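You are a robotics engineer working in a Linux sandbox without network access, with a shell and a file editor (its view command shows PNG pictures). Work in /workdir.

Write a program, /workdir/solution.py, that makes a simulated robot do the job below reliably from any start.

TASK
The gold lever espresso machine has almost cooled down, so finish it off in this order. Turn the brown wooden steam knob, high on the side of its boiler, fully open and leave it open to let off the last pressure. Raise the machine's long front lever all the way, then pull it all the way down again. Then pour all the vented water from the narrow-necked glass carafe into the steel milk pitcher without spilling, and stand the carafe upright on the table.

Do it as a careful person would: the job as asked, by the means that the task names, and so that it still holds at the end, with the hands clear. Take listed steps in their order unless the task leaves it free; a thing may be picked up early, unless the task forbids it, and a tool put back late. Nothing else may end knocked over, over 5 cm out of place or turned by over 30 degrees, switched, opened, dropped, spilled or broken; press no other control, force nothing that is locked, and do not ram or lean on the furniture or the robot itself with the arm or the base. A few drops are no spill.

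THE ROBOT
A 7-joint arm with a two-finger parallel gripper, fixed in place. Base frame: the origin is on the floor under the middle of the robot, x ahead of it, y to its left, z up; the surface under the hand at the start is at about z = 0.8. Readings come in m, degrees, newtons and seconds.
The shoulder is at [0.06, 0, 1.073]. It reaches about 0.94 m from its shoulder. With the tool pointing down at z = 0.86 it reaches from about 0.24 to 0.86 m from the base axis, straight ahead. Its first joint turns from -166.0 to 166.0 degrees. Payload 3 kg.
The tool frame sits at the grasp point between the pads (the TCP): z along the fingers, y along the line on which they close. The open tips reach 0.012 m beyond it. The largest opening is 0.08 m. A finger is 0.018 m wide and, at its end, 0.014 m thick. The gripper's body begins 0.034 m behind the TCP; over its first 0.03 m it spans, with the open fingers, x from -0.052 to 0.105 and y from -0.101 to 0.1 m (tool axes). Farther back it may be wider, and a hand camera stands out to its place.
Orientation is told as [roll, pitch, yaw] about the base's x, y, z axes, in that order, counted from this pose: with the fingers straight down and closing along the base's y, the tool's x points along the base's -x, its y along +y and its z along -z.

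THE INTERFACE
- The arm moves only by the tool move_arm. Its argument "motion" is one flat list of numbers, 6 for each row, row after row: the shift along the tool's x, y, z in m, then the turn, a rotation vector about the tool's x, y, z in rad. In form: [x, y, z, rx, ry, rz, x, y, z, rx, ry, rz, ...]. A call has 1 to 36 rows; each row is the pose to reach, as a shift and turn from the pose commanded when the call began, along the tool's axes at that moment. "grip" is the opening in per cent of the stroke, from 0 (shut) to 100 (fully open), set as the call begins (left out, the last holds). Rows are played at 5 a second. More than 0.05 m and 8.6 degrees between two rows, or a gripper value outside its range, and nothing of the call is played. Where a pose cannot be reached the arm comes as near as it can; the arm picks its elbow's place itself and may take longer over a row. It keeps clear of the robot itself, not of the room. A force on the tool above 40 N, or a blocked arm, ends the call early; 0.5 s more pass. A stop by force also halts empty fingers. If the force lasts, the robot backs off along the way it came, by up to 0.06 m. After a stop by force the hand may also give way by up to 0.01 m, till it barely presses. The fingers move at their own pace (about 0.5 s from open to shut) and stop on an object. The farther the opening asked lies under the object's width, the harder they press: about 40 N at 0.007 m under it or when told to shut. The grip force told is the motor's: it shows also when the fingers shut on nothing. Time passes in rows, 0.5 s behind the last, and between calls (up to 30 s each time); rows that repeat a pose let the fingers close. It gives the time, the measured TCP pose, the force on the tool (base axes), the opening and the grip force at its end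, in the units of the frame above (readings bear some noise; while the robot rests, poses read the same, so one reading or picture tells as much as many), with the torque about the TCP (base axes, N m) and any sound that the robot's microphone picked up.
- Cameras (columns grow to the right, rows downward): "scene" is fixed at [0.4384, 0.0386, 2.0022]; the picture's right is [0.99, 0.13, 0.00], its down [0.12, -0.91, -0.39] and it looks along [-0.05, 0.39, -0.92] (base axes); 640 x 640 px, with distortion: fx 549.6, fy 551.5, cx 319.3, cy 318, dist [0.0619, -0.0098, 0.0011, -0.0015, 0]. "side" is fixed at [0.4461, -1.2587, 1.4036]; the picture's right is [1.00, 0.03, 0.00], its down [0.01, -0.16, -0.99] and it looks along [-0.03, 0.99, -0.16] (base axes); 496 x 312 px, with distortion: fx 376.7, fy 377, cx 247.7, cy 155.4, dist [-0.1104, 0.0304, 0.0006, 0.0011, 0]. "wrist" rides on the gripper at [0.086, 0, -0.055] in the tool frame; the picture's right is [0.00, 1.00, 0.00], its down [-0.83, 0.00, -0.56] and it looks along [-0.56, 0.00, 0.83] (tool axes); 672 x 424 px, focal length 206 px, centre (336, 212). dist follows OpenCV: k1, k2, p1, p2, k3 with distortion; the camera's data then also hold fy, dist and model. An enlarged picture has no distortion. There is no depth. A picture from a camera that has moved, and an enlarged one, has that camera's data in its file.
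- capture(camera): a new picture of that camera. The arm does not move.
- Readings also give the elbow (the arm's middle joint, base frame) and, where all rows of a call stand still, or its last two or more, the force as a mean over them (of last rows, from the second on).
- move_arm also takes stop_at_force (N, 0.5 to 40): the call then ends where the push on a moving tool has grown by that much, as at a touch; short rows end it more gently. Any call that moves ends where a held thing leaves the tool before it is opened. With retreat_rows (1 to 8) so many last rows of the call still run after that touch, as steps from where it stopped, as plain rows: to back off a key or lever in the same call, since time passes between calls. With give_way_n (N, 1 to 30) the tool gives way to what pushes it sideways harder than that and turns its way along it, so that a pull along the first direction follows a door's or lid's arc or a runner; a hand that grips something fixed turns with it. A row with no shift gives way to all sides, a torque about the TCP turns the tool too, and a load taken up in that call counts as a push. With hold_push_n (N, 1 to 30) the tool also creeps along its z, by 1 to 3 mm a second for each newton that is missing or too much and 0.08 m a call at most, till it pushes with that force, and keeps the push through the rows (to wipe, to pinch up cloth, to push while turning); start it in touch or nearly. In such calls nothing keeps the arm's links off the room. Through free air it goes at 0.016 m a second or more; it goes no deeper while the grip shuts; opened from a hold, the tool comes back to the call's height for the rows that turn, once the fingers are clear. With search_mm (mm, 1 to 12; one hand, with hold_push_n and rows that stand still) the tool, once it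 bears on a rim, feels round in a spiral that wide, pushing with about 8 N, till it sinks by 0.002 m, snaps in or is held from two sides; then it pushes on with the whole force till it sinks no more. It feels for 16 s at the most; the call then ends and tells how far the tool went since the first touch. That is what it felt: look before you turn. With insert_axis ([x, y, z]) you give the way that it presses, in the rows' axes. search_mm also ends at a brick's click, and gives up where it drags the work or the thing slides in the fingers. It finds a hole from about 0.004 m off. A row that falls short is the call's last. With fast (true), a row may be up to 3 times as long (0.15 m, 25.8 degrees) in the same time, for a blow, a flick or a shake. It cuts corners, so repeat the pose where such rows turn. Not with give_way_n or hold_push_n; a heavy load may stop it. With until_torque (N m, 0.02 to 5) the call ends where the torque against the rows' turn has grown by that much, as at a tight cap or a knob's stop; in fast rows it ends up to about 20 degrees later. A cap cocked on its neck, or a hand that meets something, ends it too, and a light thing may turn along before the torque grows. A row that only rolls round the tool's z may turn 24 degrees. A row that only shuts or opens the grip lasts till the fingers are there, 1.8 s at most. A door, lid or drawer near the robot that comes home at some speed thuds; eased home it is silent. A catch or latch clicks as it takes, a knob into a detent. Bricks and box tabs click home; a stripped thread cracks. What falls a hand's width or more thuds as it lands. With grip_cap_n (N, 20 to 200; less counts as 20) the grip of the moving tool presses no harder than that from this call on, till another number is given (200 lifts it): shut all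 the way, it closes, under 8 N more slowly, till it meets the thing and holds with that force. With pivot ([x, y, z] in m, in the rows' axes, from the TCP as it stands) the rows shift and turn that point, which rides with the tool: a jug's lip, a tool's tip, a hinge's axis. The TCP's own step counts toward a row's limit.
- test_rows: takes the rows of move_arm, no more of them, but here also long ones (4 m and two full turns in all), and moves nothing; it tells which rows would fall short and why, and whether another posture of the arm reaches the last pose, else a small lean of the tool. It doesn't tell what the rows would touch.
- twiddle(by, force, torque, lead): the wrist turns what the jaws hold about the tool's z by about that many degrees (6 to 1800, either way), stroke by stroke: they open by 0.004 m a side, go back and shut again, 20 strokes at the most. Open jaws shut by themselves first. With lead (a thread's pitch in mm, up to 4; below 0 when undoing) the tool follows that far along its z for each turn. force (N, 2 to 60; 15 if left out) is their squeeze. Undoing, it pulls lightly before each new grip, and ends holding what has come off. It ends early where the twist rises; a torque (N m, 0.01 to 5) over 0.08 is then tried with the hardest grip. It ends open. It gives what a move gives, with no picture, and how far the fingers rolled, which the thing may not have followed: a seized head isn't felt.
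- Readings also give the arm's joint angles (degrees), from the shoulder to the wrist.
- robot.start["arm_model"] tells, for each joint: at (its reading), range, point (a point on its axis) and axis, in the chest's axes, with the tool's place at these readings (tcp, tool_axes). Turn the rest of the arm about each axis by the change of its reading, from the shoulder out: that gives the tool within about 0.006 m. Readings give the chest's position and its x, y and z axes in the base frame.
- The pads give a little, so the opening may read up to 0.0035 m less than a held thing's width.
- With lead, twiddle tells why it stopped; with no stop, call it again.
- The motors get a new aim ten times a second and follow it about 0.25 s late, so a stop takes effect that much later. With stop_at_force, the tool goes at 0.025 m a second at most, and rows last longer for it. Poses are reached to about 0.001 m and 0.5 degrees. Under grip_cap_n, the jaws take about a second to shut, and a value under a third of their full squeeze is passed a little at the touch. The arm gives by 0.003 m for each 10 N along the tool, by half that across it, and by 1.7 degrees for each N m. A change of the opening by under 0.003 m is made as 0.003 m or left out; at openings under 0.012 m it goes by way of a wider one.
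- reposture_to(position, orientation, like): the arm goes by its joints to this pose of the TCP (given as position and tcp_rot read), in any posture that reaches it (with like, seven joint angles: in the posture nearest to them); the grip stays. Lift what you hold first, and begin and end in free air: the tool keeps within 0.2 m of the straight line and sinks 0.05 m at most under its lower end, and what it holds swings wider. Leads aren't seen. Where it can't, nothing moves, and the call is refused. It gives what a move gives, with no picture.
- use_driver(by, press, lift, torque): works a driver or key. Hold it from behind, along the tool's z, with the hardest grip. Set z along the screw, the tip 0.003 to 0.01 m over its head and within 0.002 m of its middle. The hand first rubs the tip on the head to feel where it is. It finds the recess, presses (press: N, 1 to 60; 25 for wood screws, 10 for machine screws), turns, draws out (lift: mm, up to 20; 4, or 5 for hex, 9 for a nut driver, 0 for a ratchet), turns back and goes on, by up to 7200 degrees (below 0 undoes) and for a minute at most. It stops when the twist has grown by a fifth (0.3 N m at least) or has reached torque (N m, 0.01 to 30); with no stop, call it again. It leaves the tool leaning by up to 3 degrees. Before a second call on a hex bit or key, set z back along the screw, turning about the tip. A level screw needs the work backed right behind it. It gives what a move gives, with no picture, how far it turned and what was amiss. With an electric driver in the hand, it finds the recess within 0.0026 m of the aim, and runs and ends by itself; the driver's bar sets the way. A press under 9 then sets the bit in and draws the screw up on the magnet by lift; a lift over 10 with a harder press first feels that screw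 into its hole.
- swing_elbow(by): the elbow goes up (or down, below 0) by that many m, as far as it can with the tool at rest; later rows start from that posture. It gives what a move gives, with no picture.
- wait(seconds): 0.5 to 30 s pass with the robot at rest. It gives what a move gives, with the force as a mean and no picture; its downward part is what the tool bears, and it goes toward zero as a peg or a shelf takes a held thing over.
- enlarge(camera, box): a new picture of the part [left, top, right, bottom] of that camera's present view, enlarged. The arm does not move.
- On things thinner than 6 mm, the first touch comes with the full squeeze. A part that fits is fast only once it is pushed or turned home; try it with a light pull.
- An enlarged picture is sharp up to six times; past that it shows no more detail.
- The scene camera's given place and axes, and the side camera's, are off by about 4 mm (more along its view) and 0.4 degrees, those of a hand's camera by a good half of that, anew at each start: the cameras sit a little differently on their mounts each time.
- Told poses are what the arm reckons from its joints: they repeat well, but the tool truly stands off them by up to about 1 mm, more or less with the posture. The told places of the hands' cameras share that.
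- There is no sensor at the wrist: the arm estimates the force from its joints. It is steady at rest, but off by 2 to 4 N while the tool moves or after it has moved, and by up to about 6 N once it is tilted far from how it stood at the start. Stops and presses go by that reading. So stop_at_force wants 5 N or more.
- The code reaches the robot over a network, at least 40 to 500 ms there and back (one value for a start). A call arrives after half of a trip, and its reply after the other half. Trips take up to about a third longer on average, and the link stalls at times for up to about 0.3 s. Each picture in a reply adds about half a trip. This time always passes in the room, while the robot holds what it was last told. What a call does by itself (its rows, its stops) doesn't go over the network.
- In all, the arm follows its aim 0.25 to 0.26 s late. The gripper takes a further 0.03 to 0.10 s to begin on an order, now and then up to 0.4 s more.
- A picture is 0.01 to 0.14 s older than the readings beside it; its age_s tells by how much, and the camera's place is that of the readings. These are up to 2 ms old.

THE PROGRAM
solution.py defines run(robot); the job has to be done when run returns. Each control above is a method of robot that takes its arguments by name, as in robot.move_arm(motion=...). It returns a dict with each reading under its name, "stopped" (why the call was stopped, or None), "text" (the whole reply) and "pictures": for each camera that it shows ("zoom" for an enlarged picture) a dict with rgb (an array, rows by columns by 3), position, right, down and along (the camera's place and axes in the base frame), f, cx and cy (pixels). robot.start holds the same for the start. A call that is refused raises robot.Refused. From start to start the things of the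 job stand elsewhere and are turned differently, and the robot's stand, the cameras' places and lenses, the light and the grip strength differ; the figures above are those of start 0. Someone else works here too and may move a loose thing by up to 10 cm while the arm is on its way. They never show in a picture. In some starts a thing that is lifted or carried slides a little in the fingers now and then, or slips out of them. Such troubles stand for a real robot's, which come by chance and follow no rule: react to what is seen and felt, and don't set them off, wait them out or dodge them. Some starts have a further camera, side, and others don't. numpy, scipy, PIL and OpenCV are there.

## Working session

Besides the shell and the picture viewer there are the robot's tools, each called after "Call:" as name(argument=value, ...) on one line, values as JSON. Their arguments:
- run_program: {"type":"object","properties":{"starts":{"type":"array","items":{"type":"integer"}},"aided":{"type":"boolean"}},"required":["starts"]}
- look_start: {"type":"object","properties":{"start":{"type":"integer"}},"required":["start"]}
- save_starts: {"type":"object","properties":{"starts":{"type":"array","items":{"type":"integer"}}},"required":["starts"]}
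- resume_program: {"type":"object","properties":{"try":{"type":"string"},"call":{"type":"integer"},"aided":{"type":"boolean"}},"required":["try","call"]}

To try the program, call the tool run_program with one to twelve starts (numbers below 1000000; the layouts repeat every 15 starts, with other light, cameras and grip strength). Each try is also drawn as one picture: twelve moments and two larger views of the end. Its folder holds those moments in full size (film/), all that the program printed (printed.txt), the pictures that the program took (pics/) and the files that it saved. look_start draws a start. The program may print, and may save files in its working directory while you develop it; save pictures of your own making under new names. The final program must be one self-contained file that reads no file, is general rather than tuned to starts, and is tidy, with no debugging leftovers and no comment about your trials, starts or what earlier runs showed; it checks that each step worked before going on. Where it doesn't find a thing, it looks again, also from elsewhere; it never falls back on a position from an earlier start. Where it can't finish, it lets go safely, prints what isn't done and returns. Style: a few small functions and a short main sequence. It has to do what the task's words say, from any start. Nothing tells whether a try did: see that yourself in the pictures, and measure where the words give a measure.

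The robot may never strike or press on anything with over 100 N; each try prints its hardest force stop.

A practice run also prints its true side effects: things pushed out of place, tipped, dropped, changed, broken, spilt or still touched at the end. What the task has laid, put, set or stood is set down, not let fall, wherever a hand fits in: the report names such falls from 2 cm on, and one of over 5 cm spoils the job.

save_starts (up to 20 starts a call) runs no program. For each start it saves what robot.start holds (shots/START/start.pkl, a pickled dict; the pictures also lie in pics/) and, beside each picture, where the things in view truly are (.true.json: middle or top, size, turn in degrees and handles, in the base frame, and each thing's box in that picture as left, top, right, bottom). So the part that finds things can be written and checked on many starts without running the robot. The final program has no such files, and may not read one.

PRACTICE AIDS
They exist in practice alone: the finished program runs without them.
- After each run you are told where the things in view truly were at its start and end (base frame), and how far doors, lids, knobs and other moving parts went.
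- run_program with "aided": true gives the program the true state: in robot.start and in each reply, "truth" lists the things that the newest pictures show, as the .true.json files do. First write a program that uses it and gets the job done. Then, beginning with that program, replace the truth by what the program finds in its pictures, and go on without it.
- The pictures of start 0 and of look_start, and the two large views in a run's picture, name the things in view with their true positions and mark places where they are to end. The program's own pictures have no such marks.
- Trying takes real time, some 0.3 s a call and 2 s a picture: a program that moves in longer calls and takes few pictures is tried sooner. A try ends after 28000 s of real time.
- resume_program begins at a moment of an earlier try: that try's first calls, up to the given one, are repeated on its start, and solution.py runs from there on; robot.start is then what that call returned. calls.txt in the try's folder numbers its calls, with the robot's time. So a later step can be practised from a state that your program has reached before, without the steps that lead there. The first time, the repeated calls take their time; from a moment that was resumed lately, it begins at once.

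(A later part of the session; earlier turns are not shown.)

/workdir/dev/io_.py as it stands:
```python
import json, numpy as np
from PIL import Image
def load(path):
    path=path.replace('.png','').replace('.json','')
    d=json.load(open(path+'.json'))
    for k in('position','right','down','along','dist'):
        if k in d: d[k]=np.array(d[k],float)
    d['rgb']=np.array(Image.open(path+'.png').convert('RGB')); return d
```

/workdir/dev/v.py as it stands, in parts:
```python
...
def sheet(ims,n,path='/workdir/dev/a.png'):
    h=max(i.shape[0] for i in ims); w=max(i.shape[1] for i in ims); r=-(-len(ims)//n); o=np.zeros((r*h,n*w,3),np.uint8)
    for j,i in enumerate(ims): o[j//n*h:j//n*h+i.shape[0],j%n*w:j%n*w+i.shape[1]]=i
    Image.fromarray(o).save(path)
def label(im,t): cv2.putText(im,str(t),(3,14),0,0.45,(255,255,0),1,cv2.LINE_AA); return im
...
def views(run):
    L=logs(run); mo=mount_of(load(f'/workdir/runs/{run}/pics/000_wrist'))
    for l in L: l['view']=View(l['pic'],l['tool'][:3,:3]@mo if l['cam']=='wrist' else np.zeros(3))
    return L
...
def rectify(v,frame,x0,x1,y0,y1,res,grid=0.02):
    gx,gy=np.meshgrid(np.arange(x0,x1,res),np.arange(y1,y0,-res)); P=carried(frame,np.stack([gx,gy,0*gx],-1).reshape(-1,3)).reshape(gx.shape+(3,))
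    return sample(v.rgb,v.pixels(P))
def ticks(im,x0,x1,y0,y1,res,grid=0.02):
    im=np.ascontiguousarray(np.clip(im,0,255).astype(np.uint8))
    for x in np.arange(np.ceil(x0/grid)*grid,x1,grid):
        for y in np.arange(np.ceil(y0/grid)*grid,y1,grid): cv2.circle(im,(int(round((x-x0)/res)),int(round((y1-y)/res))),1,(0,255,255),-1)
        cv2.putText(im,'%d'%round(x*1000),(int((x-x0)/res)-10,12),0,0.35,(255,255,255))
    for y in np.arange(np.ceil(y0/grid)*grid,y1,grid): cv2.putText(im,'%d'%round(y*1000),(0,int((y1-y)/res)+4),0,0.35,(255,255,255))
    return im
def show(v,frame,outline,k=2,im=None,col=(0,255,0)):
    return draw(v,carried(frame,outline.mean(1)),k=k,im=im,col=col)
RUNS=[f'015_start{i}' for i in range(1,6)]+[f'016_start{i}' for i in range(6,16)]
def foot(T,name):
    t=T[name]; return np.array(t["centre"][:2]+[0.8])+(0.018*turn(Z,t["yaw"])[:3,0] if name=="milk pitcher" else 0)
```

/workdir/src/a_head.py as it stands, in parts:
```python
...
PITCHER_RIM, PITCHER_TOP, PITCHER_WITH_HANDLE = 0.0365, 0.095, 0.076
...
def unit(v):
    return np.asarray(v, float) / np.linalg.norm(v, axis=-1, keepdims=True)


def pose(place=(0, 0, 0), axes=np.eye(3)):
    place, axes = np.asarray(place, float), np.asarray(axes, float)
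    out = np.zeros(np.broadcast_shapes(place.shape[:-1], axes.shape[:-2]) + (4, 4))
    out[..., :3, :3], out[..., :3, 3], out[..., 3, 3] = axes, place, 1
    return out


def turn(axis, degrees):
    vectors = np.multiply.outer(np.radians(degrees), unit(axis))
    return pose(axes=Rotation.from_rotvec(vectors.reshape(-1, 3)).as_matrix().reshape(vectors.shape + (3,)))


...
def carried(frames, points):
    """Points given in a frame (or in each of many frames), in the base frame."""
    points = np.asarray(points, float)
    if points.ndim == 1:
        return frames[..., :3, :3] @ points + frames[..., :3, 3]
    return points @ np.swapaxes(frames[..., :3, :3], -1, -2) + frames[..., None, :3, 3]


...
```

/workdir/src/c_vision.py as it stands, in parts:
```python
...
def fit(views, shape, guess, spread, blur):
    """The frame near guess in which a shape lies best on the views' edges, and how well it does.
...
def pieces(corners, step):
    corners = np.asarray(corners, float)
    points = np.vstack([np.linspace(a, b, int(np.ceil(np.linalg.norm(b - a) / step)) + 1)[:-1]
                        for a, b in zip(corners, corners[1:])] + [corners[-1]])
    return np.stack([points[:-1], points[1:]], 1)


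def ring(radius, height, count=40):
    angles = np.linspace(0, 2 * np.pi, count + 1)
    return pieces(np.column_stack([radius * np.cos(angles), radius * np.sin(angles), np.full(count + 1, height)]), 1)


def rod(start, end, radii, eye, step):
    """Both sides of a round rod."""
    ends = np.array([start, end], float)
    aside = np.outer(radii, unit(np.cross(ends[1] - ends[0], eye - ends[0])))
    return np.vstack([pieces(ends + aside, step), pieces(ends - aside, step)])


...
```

View /workdir/dev/a.png

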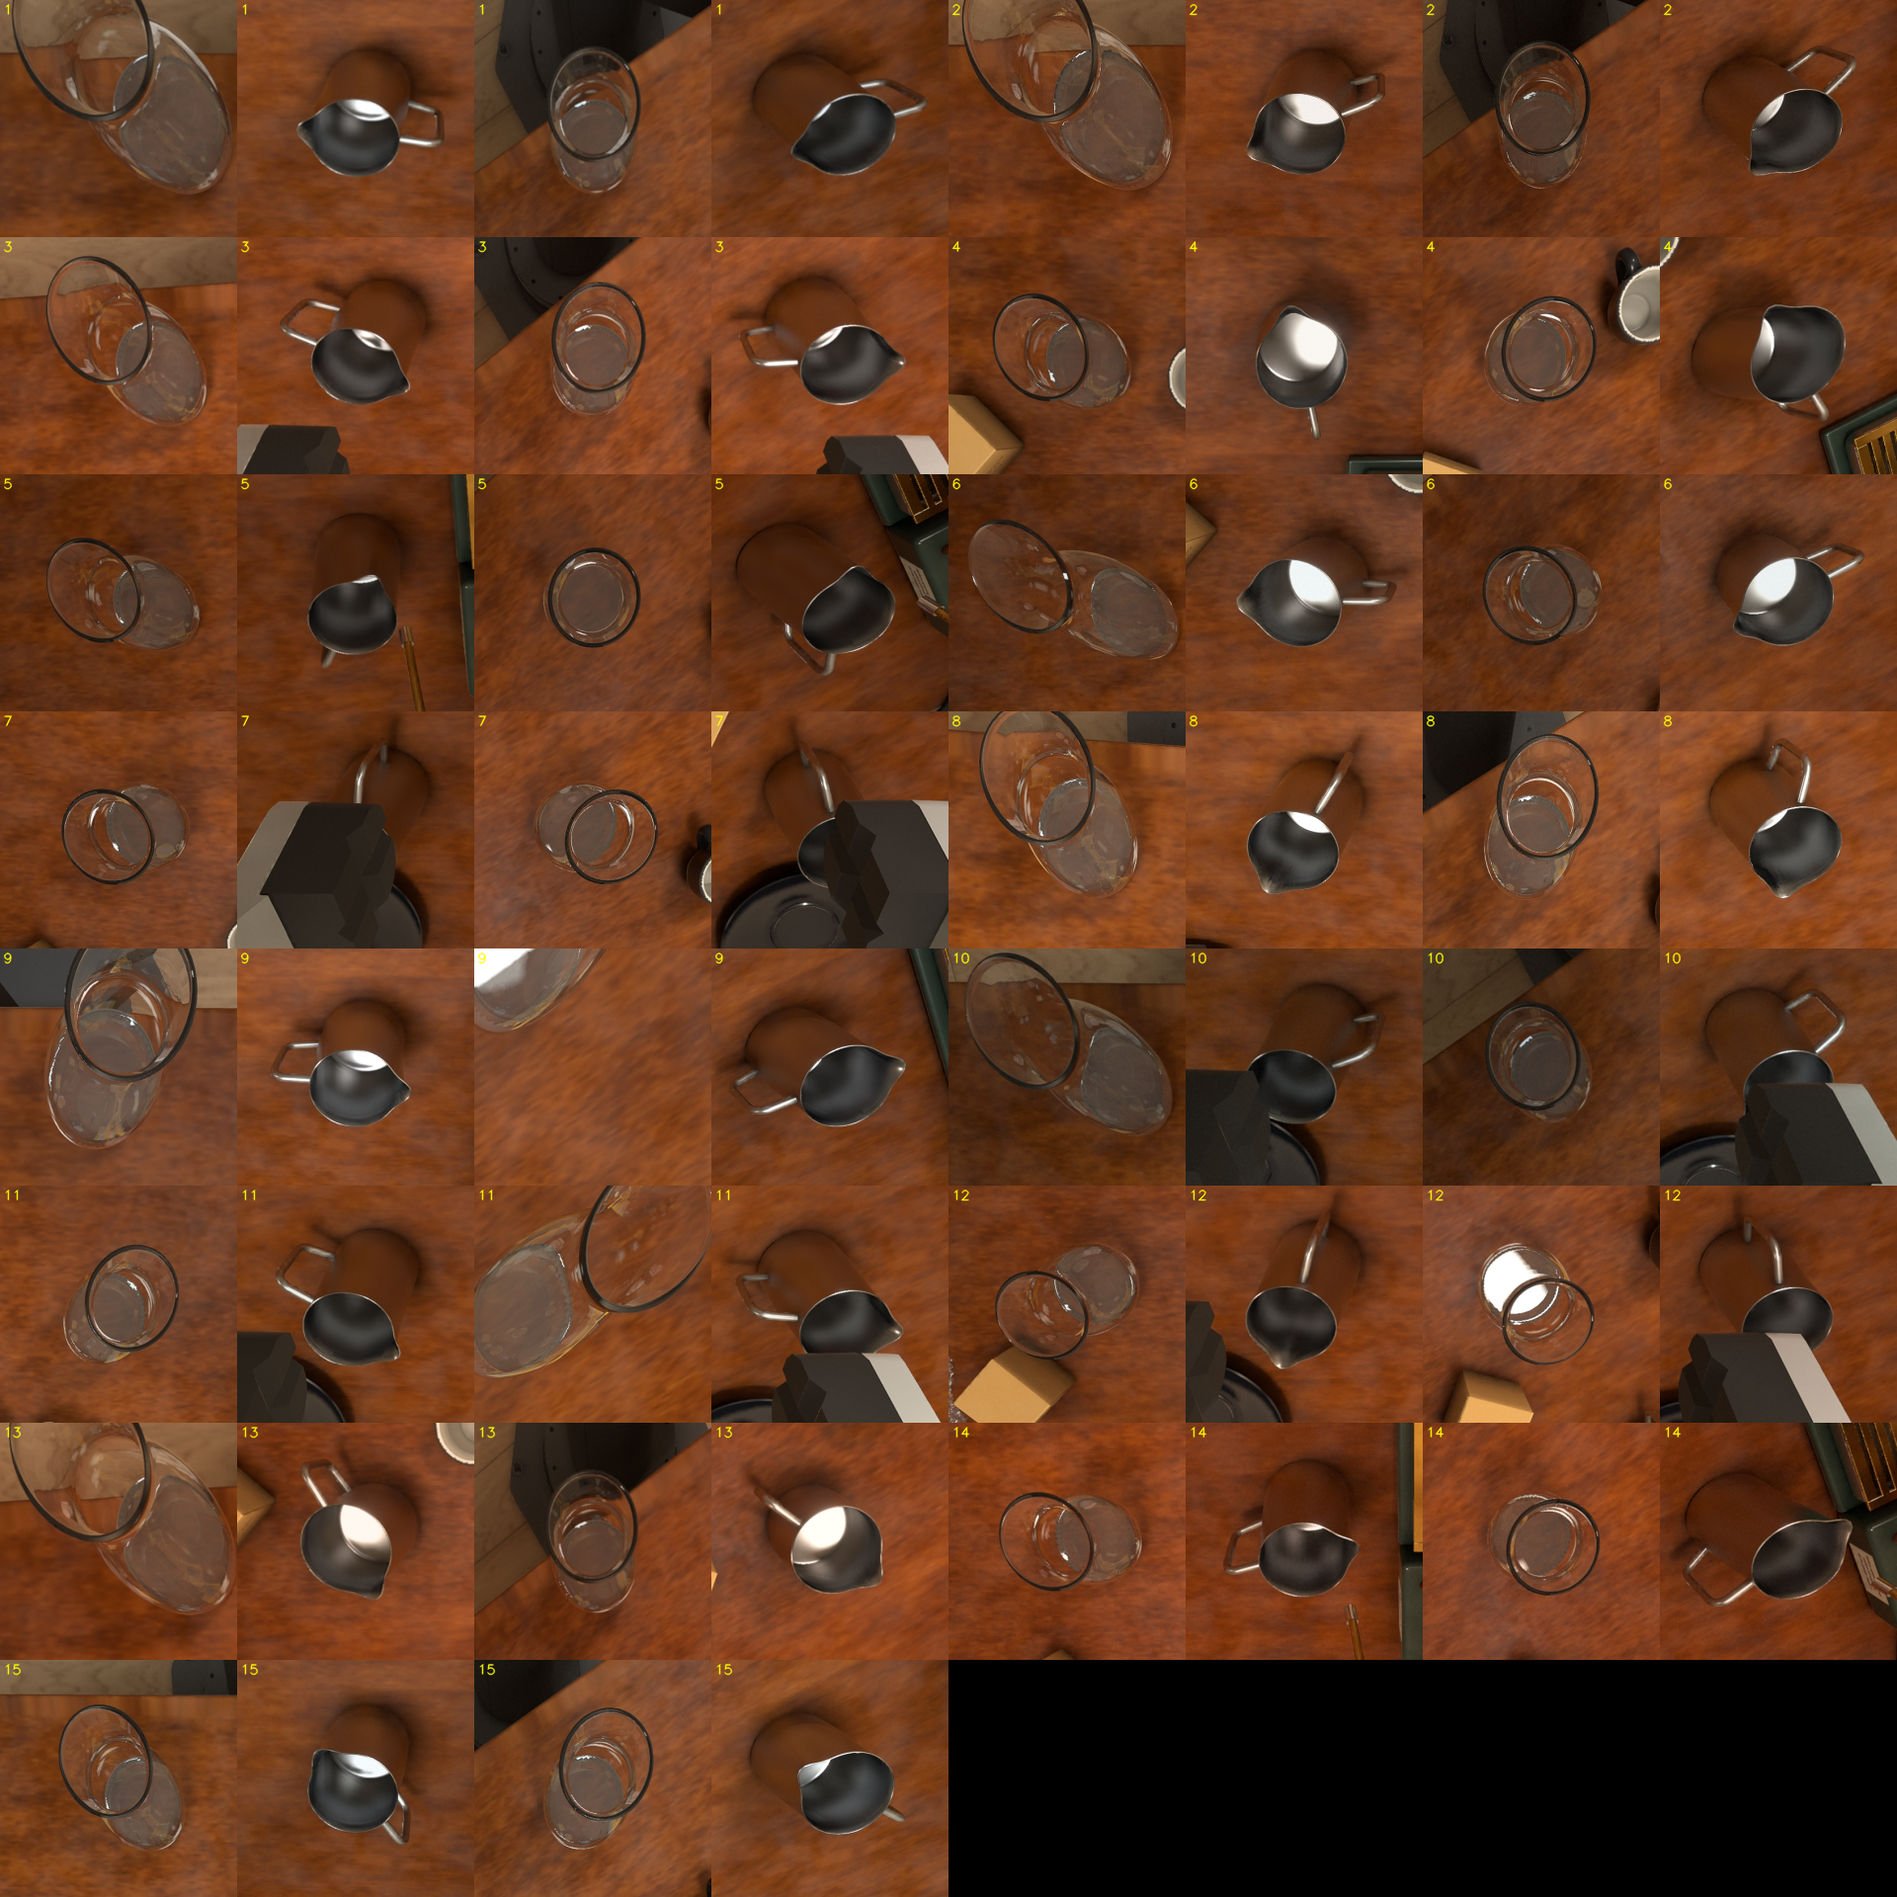

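```bash
cd /workdir && cat > dev/q.py <<'E'
exec(open('/workdir/dev/v.py').read())
D=[]
for r in RUNS:
    L=views(r); K=[l for l in L if l['tag']=='survey' and l['zoom']]
    if r[9:] in ('7','10','11','12'): continue
    for l in K[1::2]:
        T=l['truth']; f=pose(foot(T,'milk pitcher'))@turn(Z,T['milk pitcher']['yaw'])
        f,sc=fit([l['view']],lambda e:ring(0.0365,0.095)[6:-6],f,[.002,.002,0,0,0,0],0.002)
        D.append((l['view'],f))
ims=[]
for z in (0.095,0.085):
    a=np.mean([rectify(v,f@pose(z*Z),-.1,.07,-.06,.06,.0002).astype(float) for v,f in D],0)
    ims.append(ticks(a*1.5,-.1,.07,-.06,.06,.0002,0.01))
side=[(v,f) for v,f in D if abs(unit(carried(np.linalg.inv(f),v.eye))[1])>0.35]
a=np.mean([rectify(v,f@turn(X,90),-.1,.07,-.0,.12,.0002).astype(float) for v,f in side],0); ims.append(ticks(a*1.5,-.1,.07,0,.12,.0002,0.01))
v,f=side[0]; ims.append(ticks(rectify(v,f@turn(X,90),-.1,.07,-.0,.12,.0002)*1.5,-.1,.07,0,.12,.0002,0.01))
sheet(ims,2)
E
python dev/q.py
```

```text
(no output)
```

View /workdir/dev/a.png

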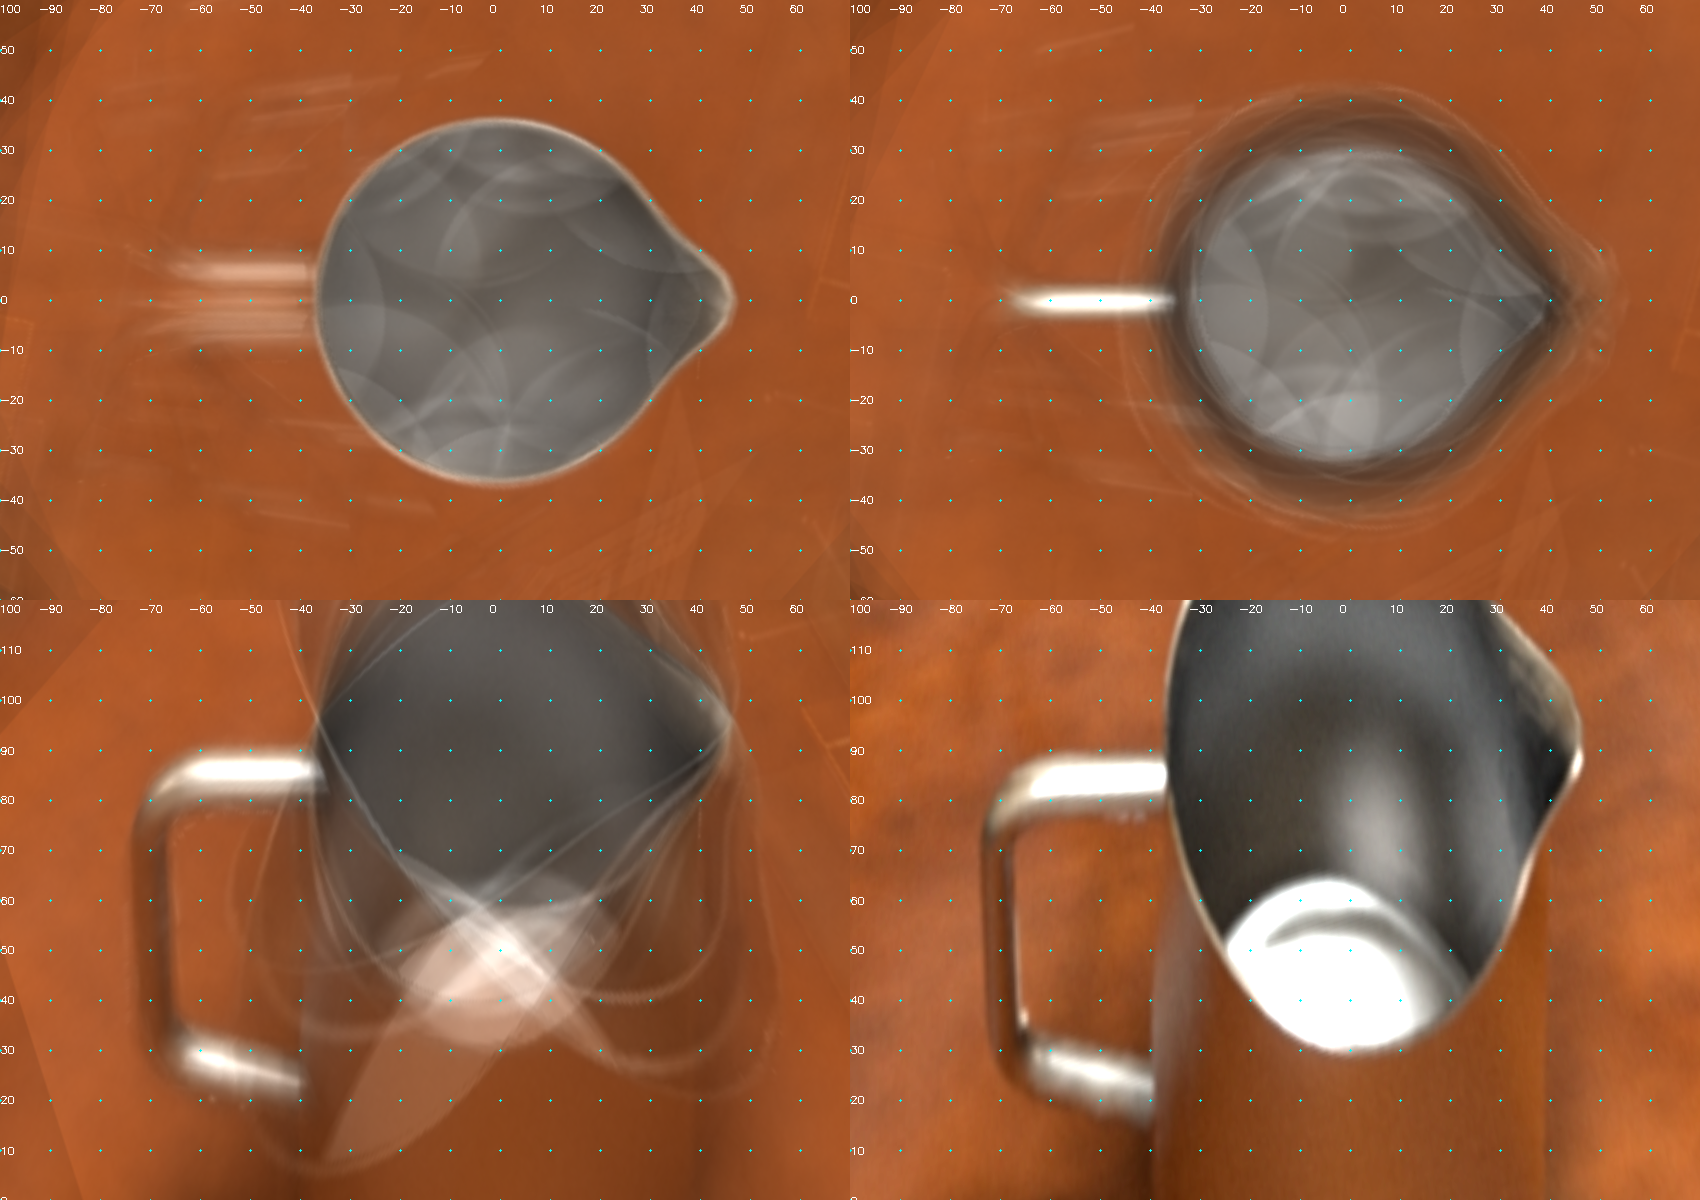

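```bash
cd /workdir && cat >> src/c_vision.py <<'E'


def pitcher_shape(eye):
    """The pitcher's rim with its spout along x, and the top of its handle."""
    angles = np.linspace(-np.pi, np.pi, 61)
    radius = PITCHER_RIM + 0.0105 * np.exp(-(angles / 0.24) ** 2)
    rim = np.column_stack([radius * np.cos(angles), radius * np.sin(angles), 0 * angles + PITCHER_TOP])
    return np.vstack([pieces(rim, 1), rod((-0.039, 0, 0.085), (-0.064, 0, 0.085), (0.0035, 0.0035), eye, 0.004)])
E
cat > dev/q.py <<'E'
exec(open('/workdir/dev/v.py').read())
ims=[]
for r in (RUNS[0],RUNS[6],RUNS[10],RUNS[13]):
    L=views(r); K=[l for l in L if l['tag']=='hold']; C=[l for l in L if l['tag']=='carafe']
    for l in (C[0],C[2],K[2],K[3],K[5],K[8]):
        T=l['truth']; f=pose(foot(T,'milk pitcher'))@turn(Z,T['milk pitcher']['yaw']); v=l['view']
        ims.append(label(show(v,f,pitcher_shape(carried(np.linalg.inv(f),v.eye))[::3],k=0.95),r[9:]+l['tag']))
sheet(ims[:12],3); sheet(ims[12:],3,'/workdir/dev/b.png')
E
python dev/q.py
```

```text
(no output)
```

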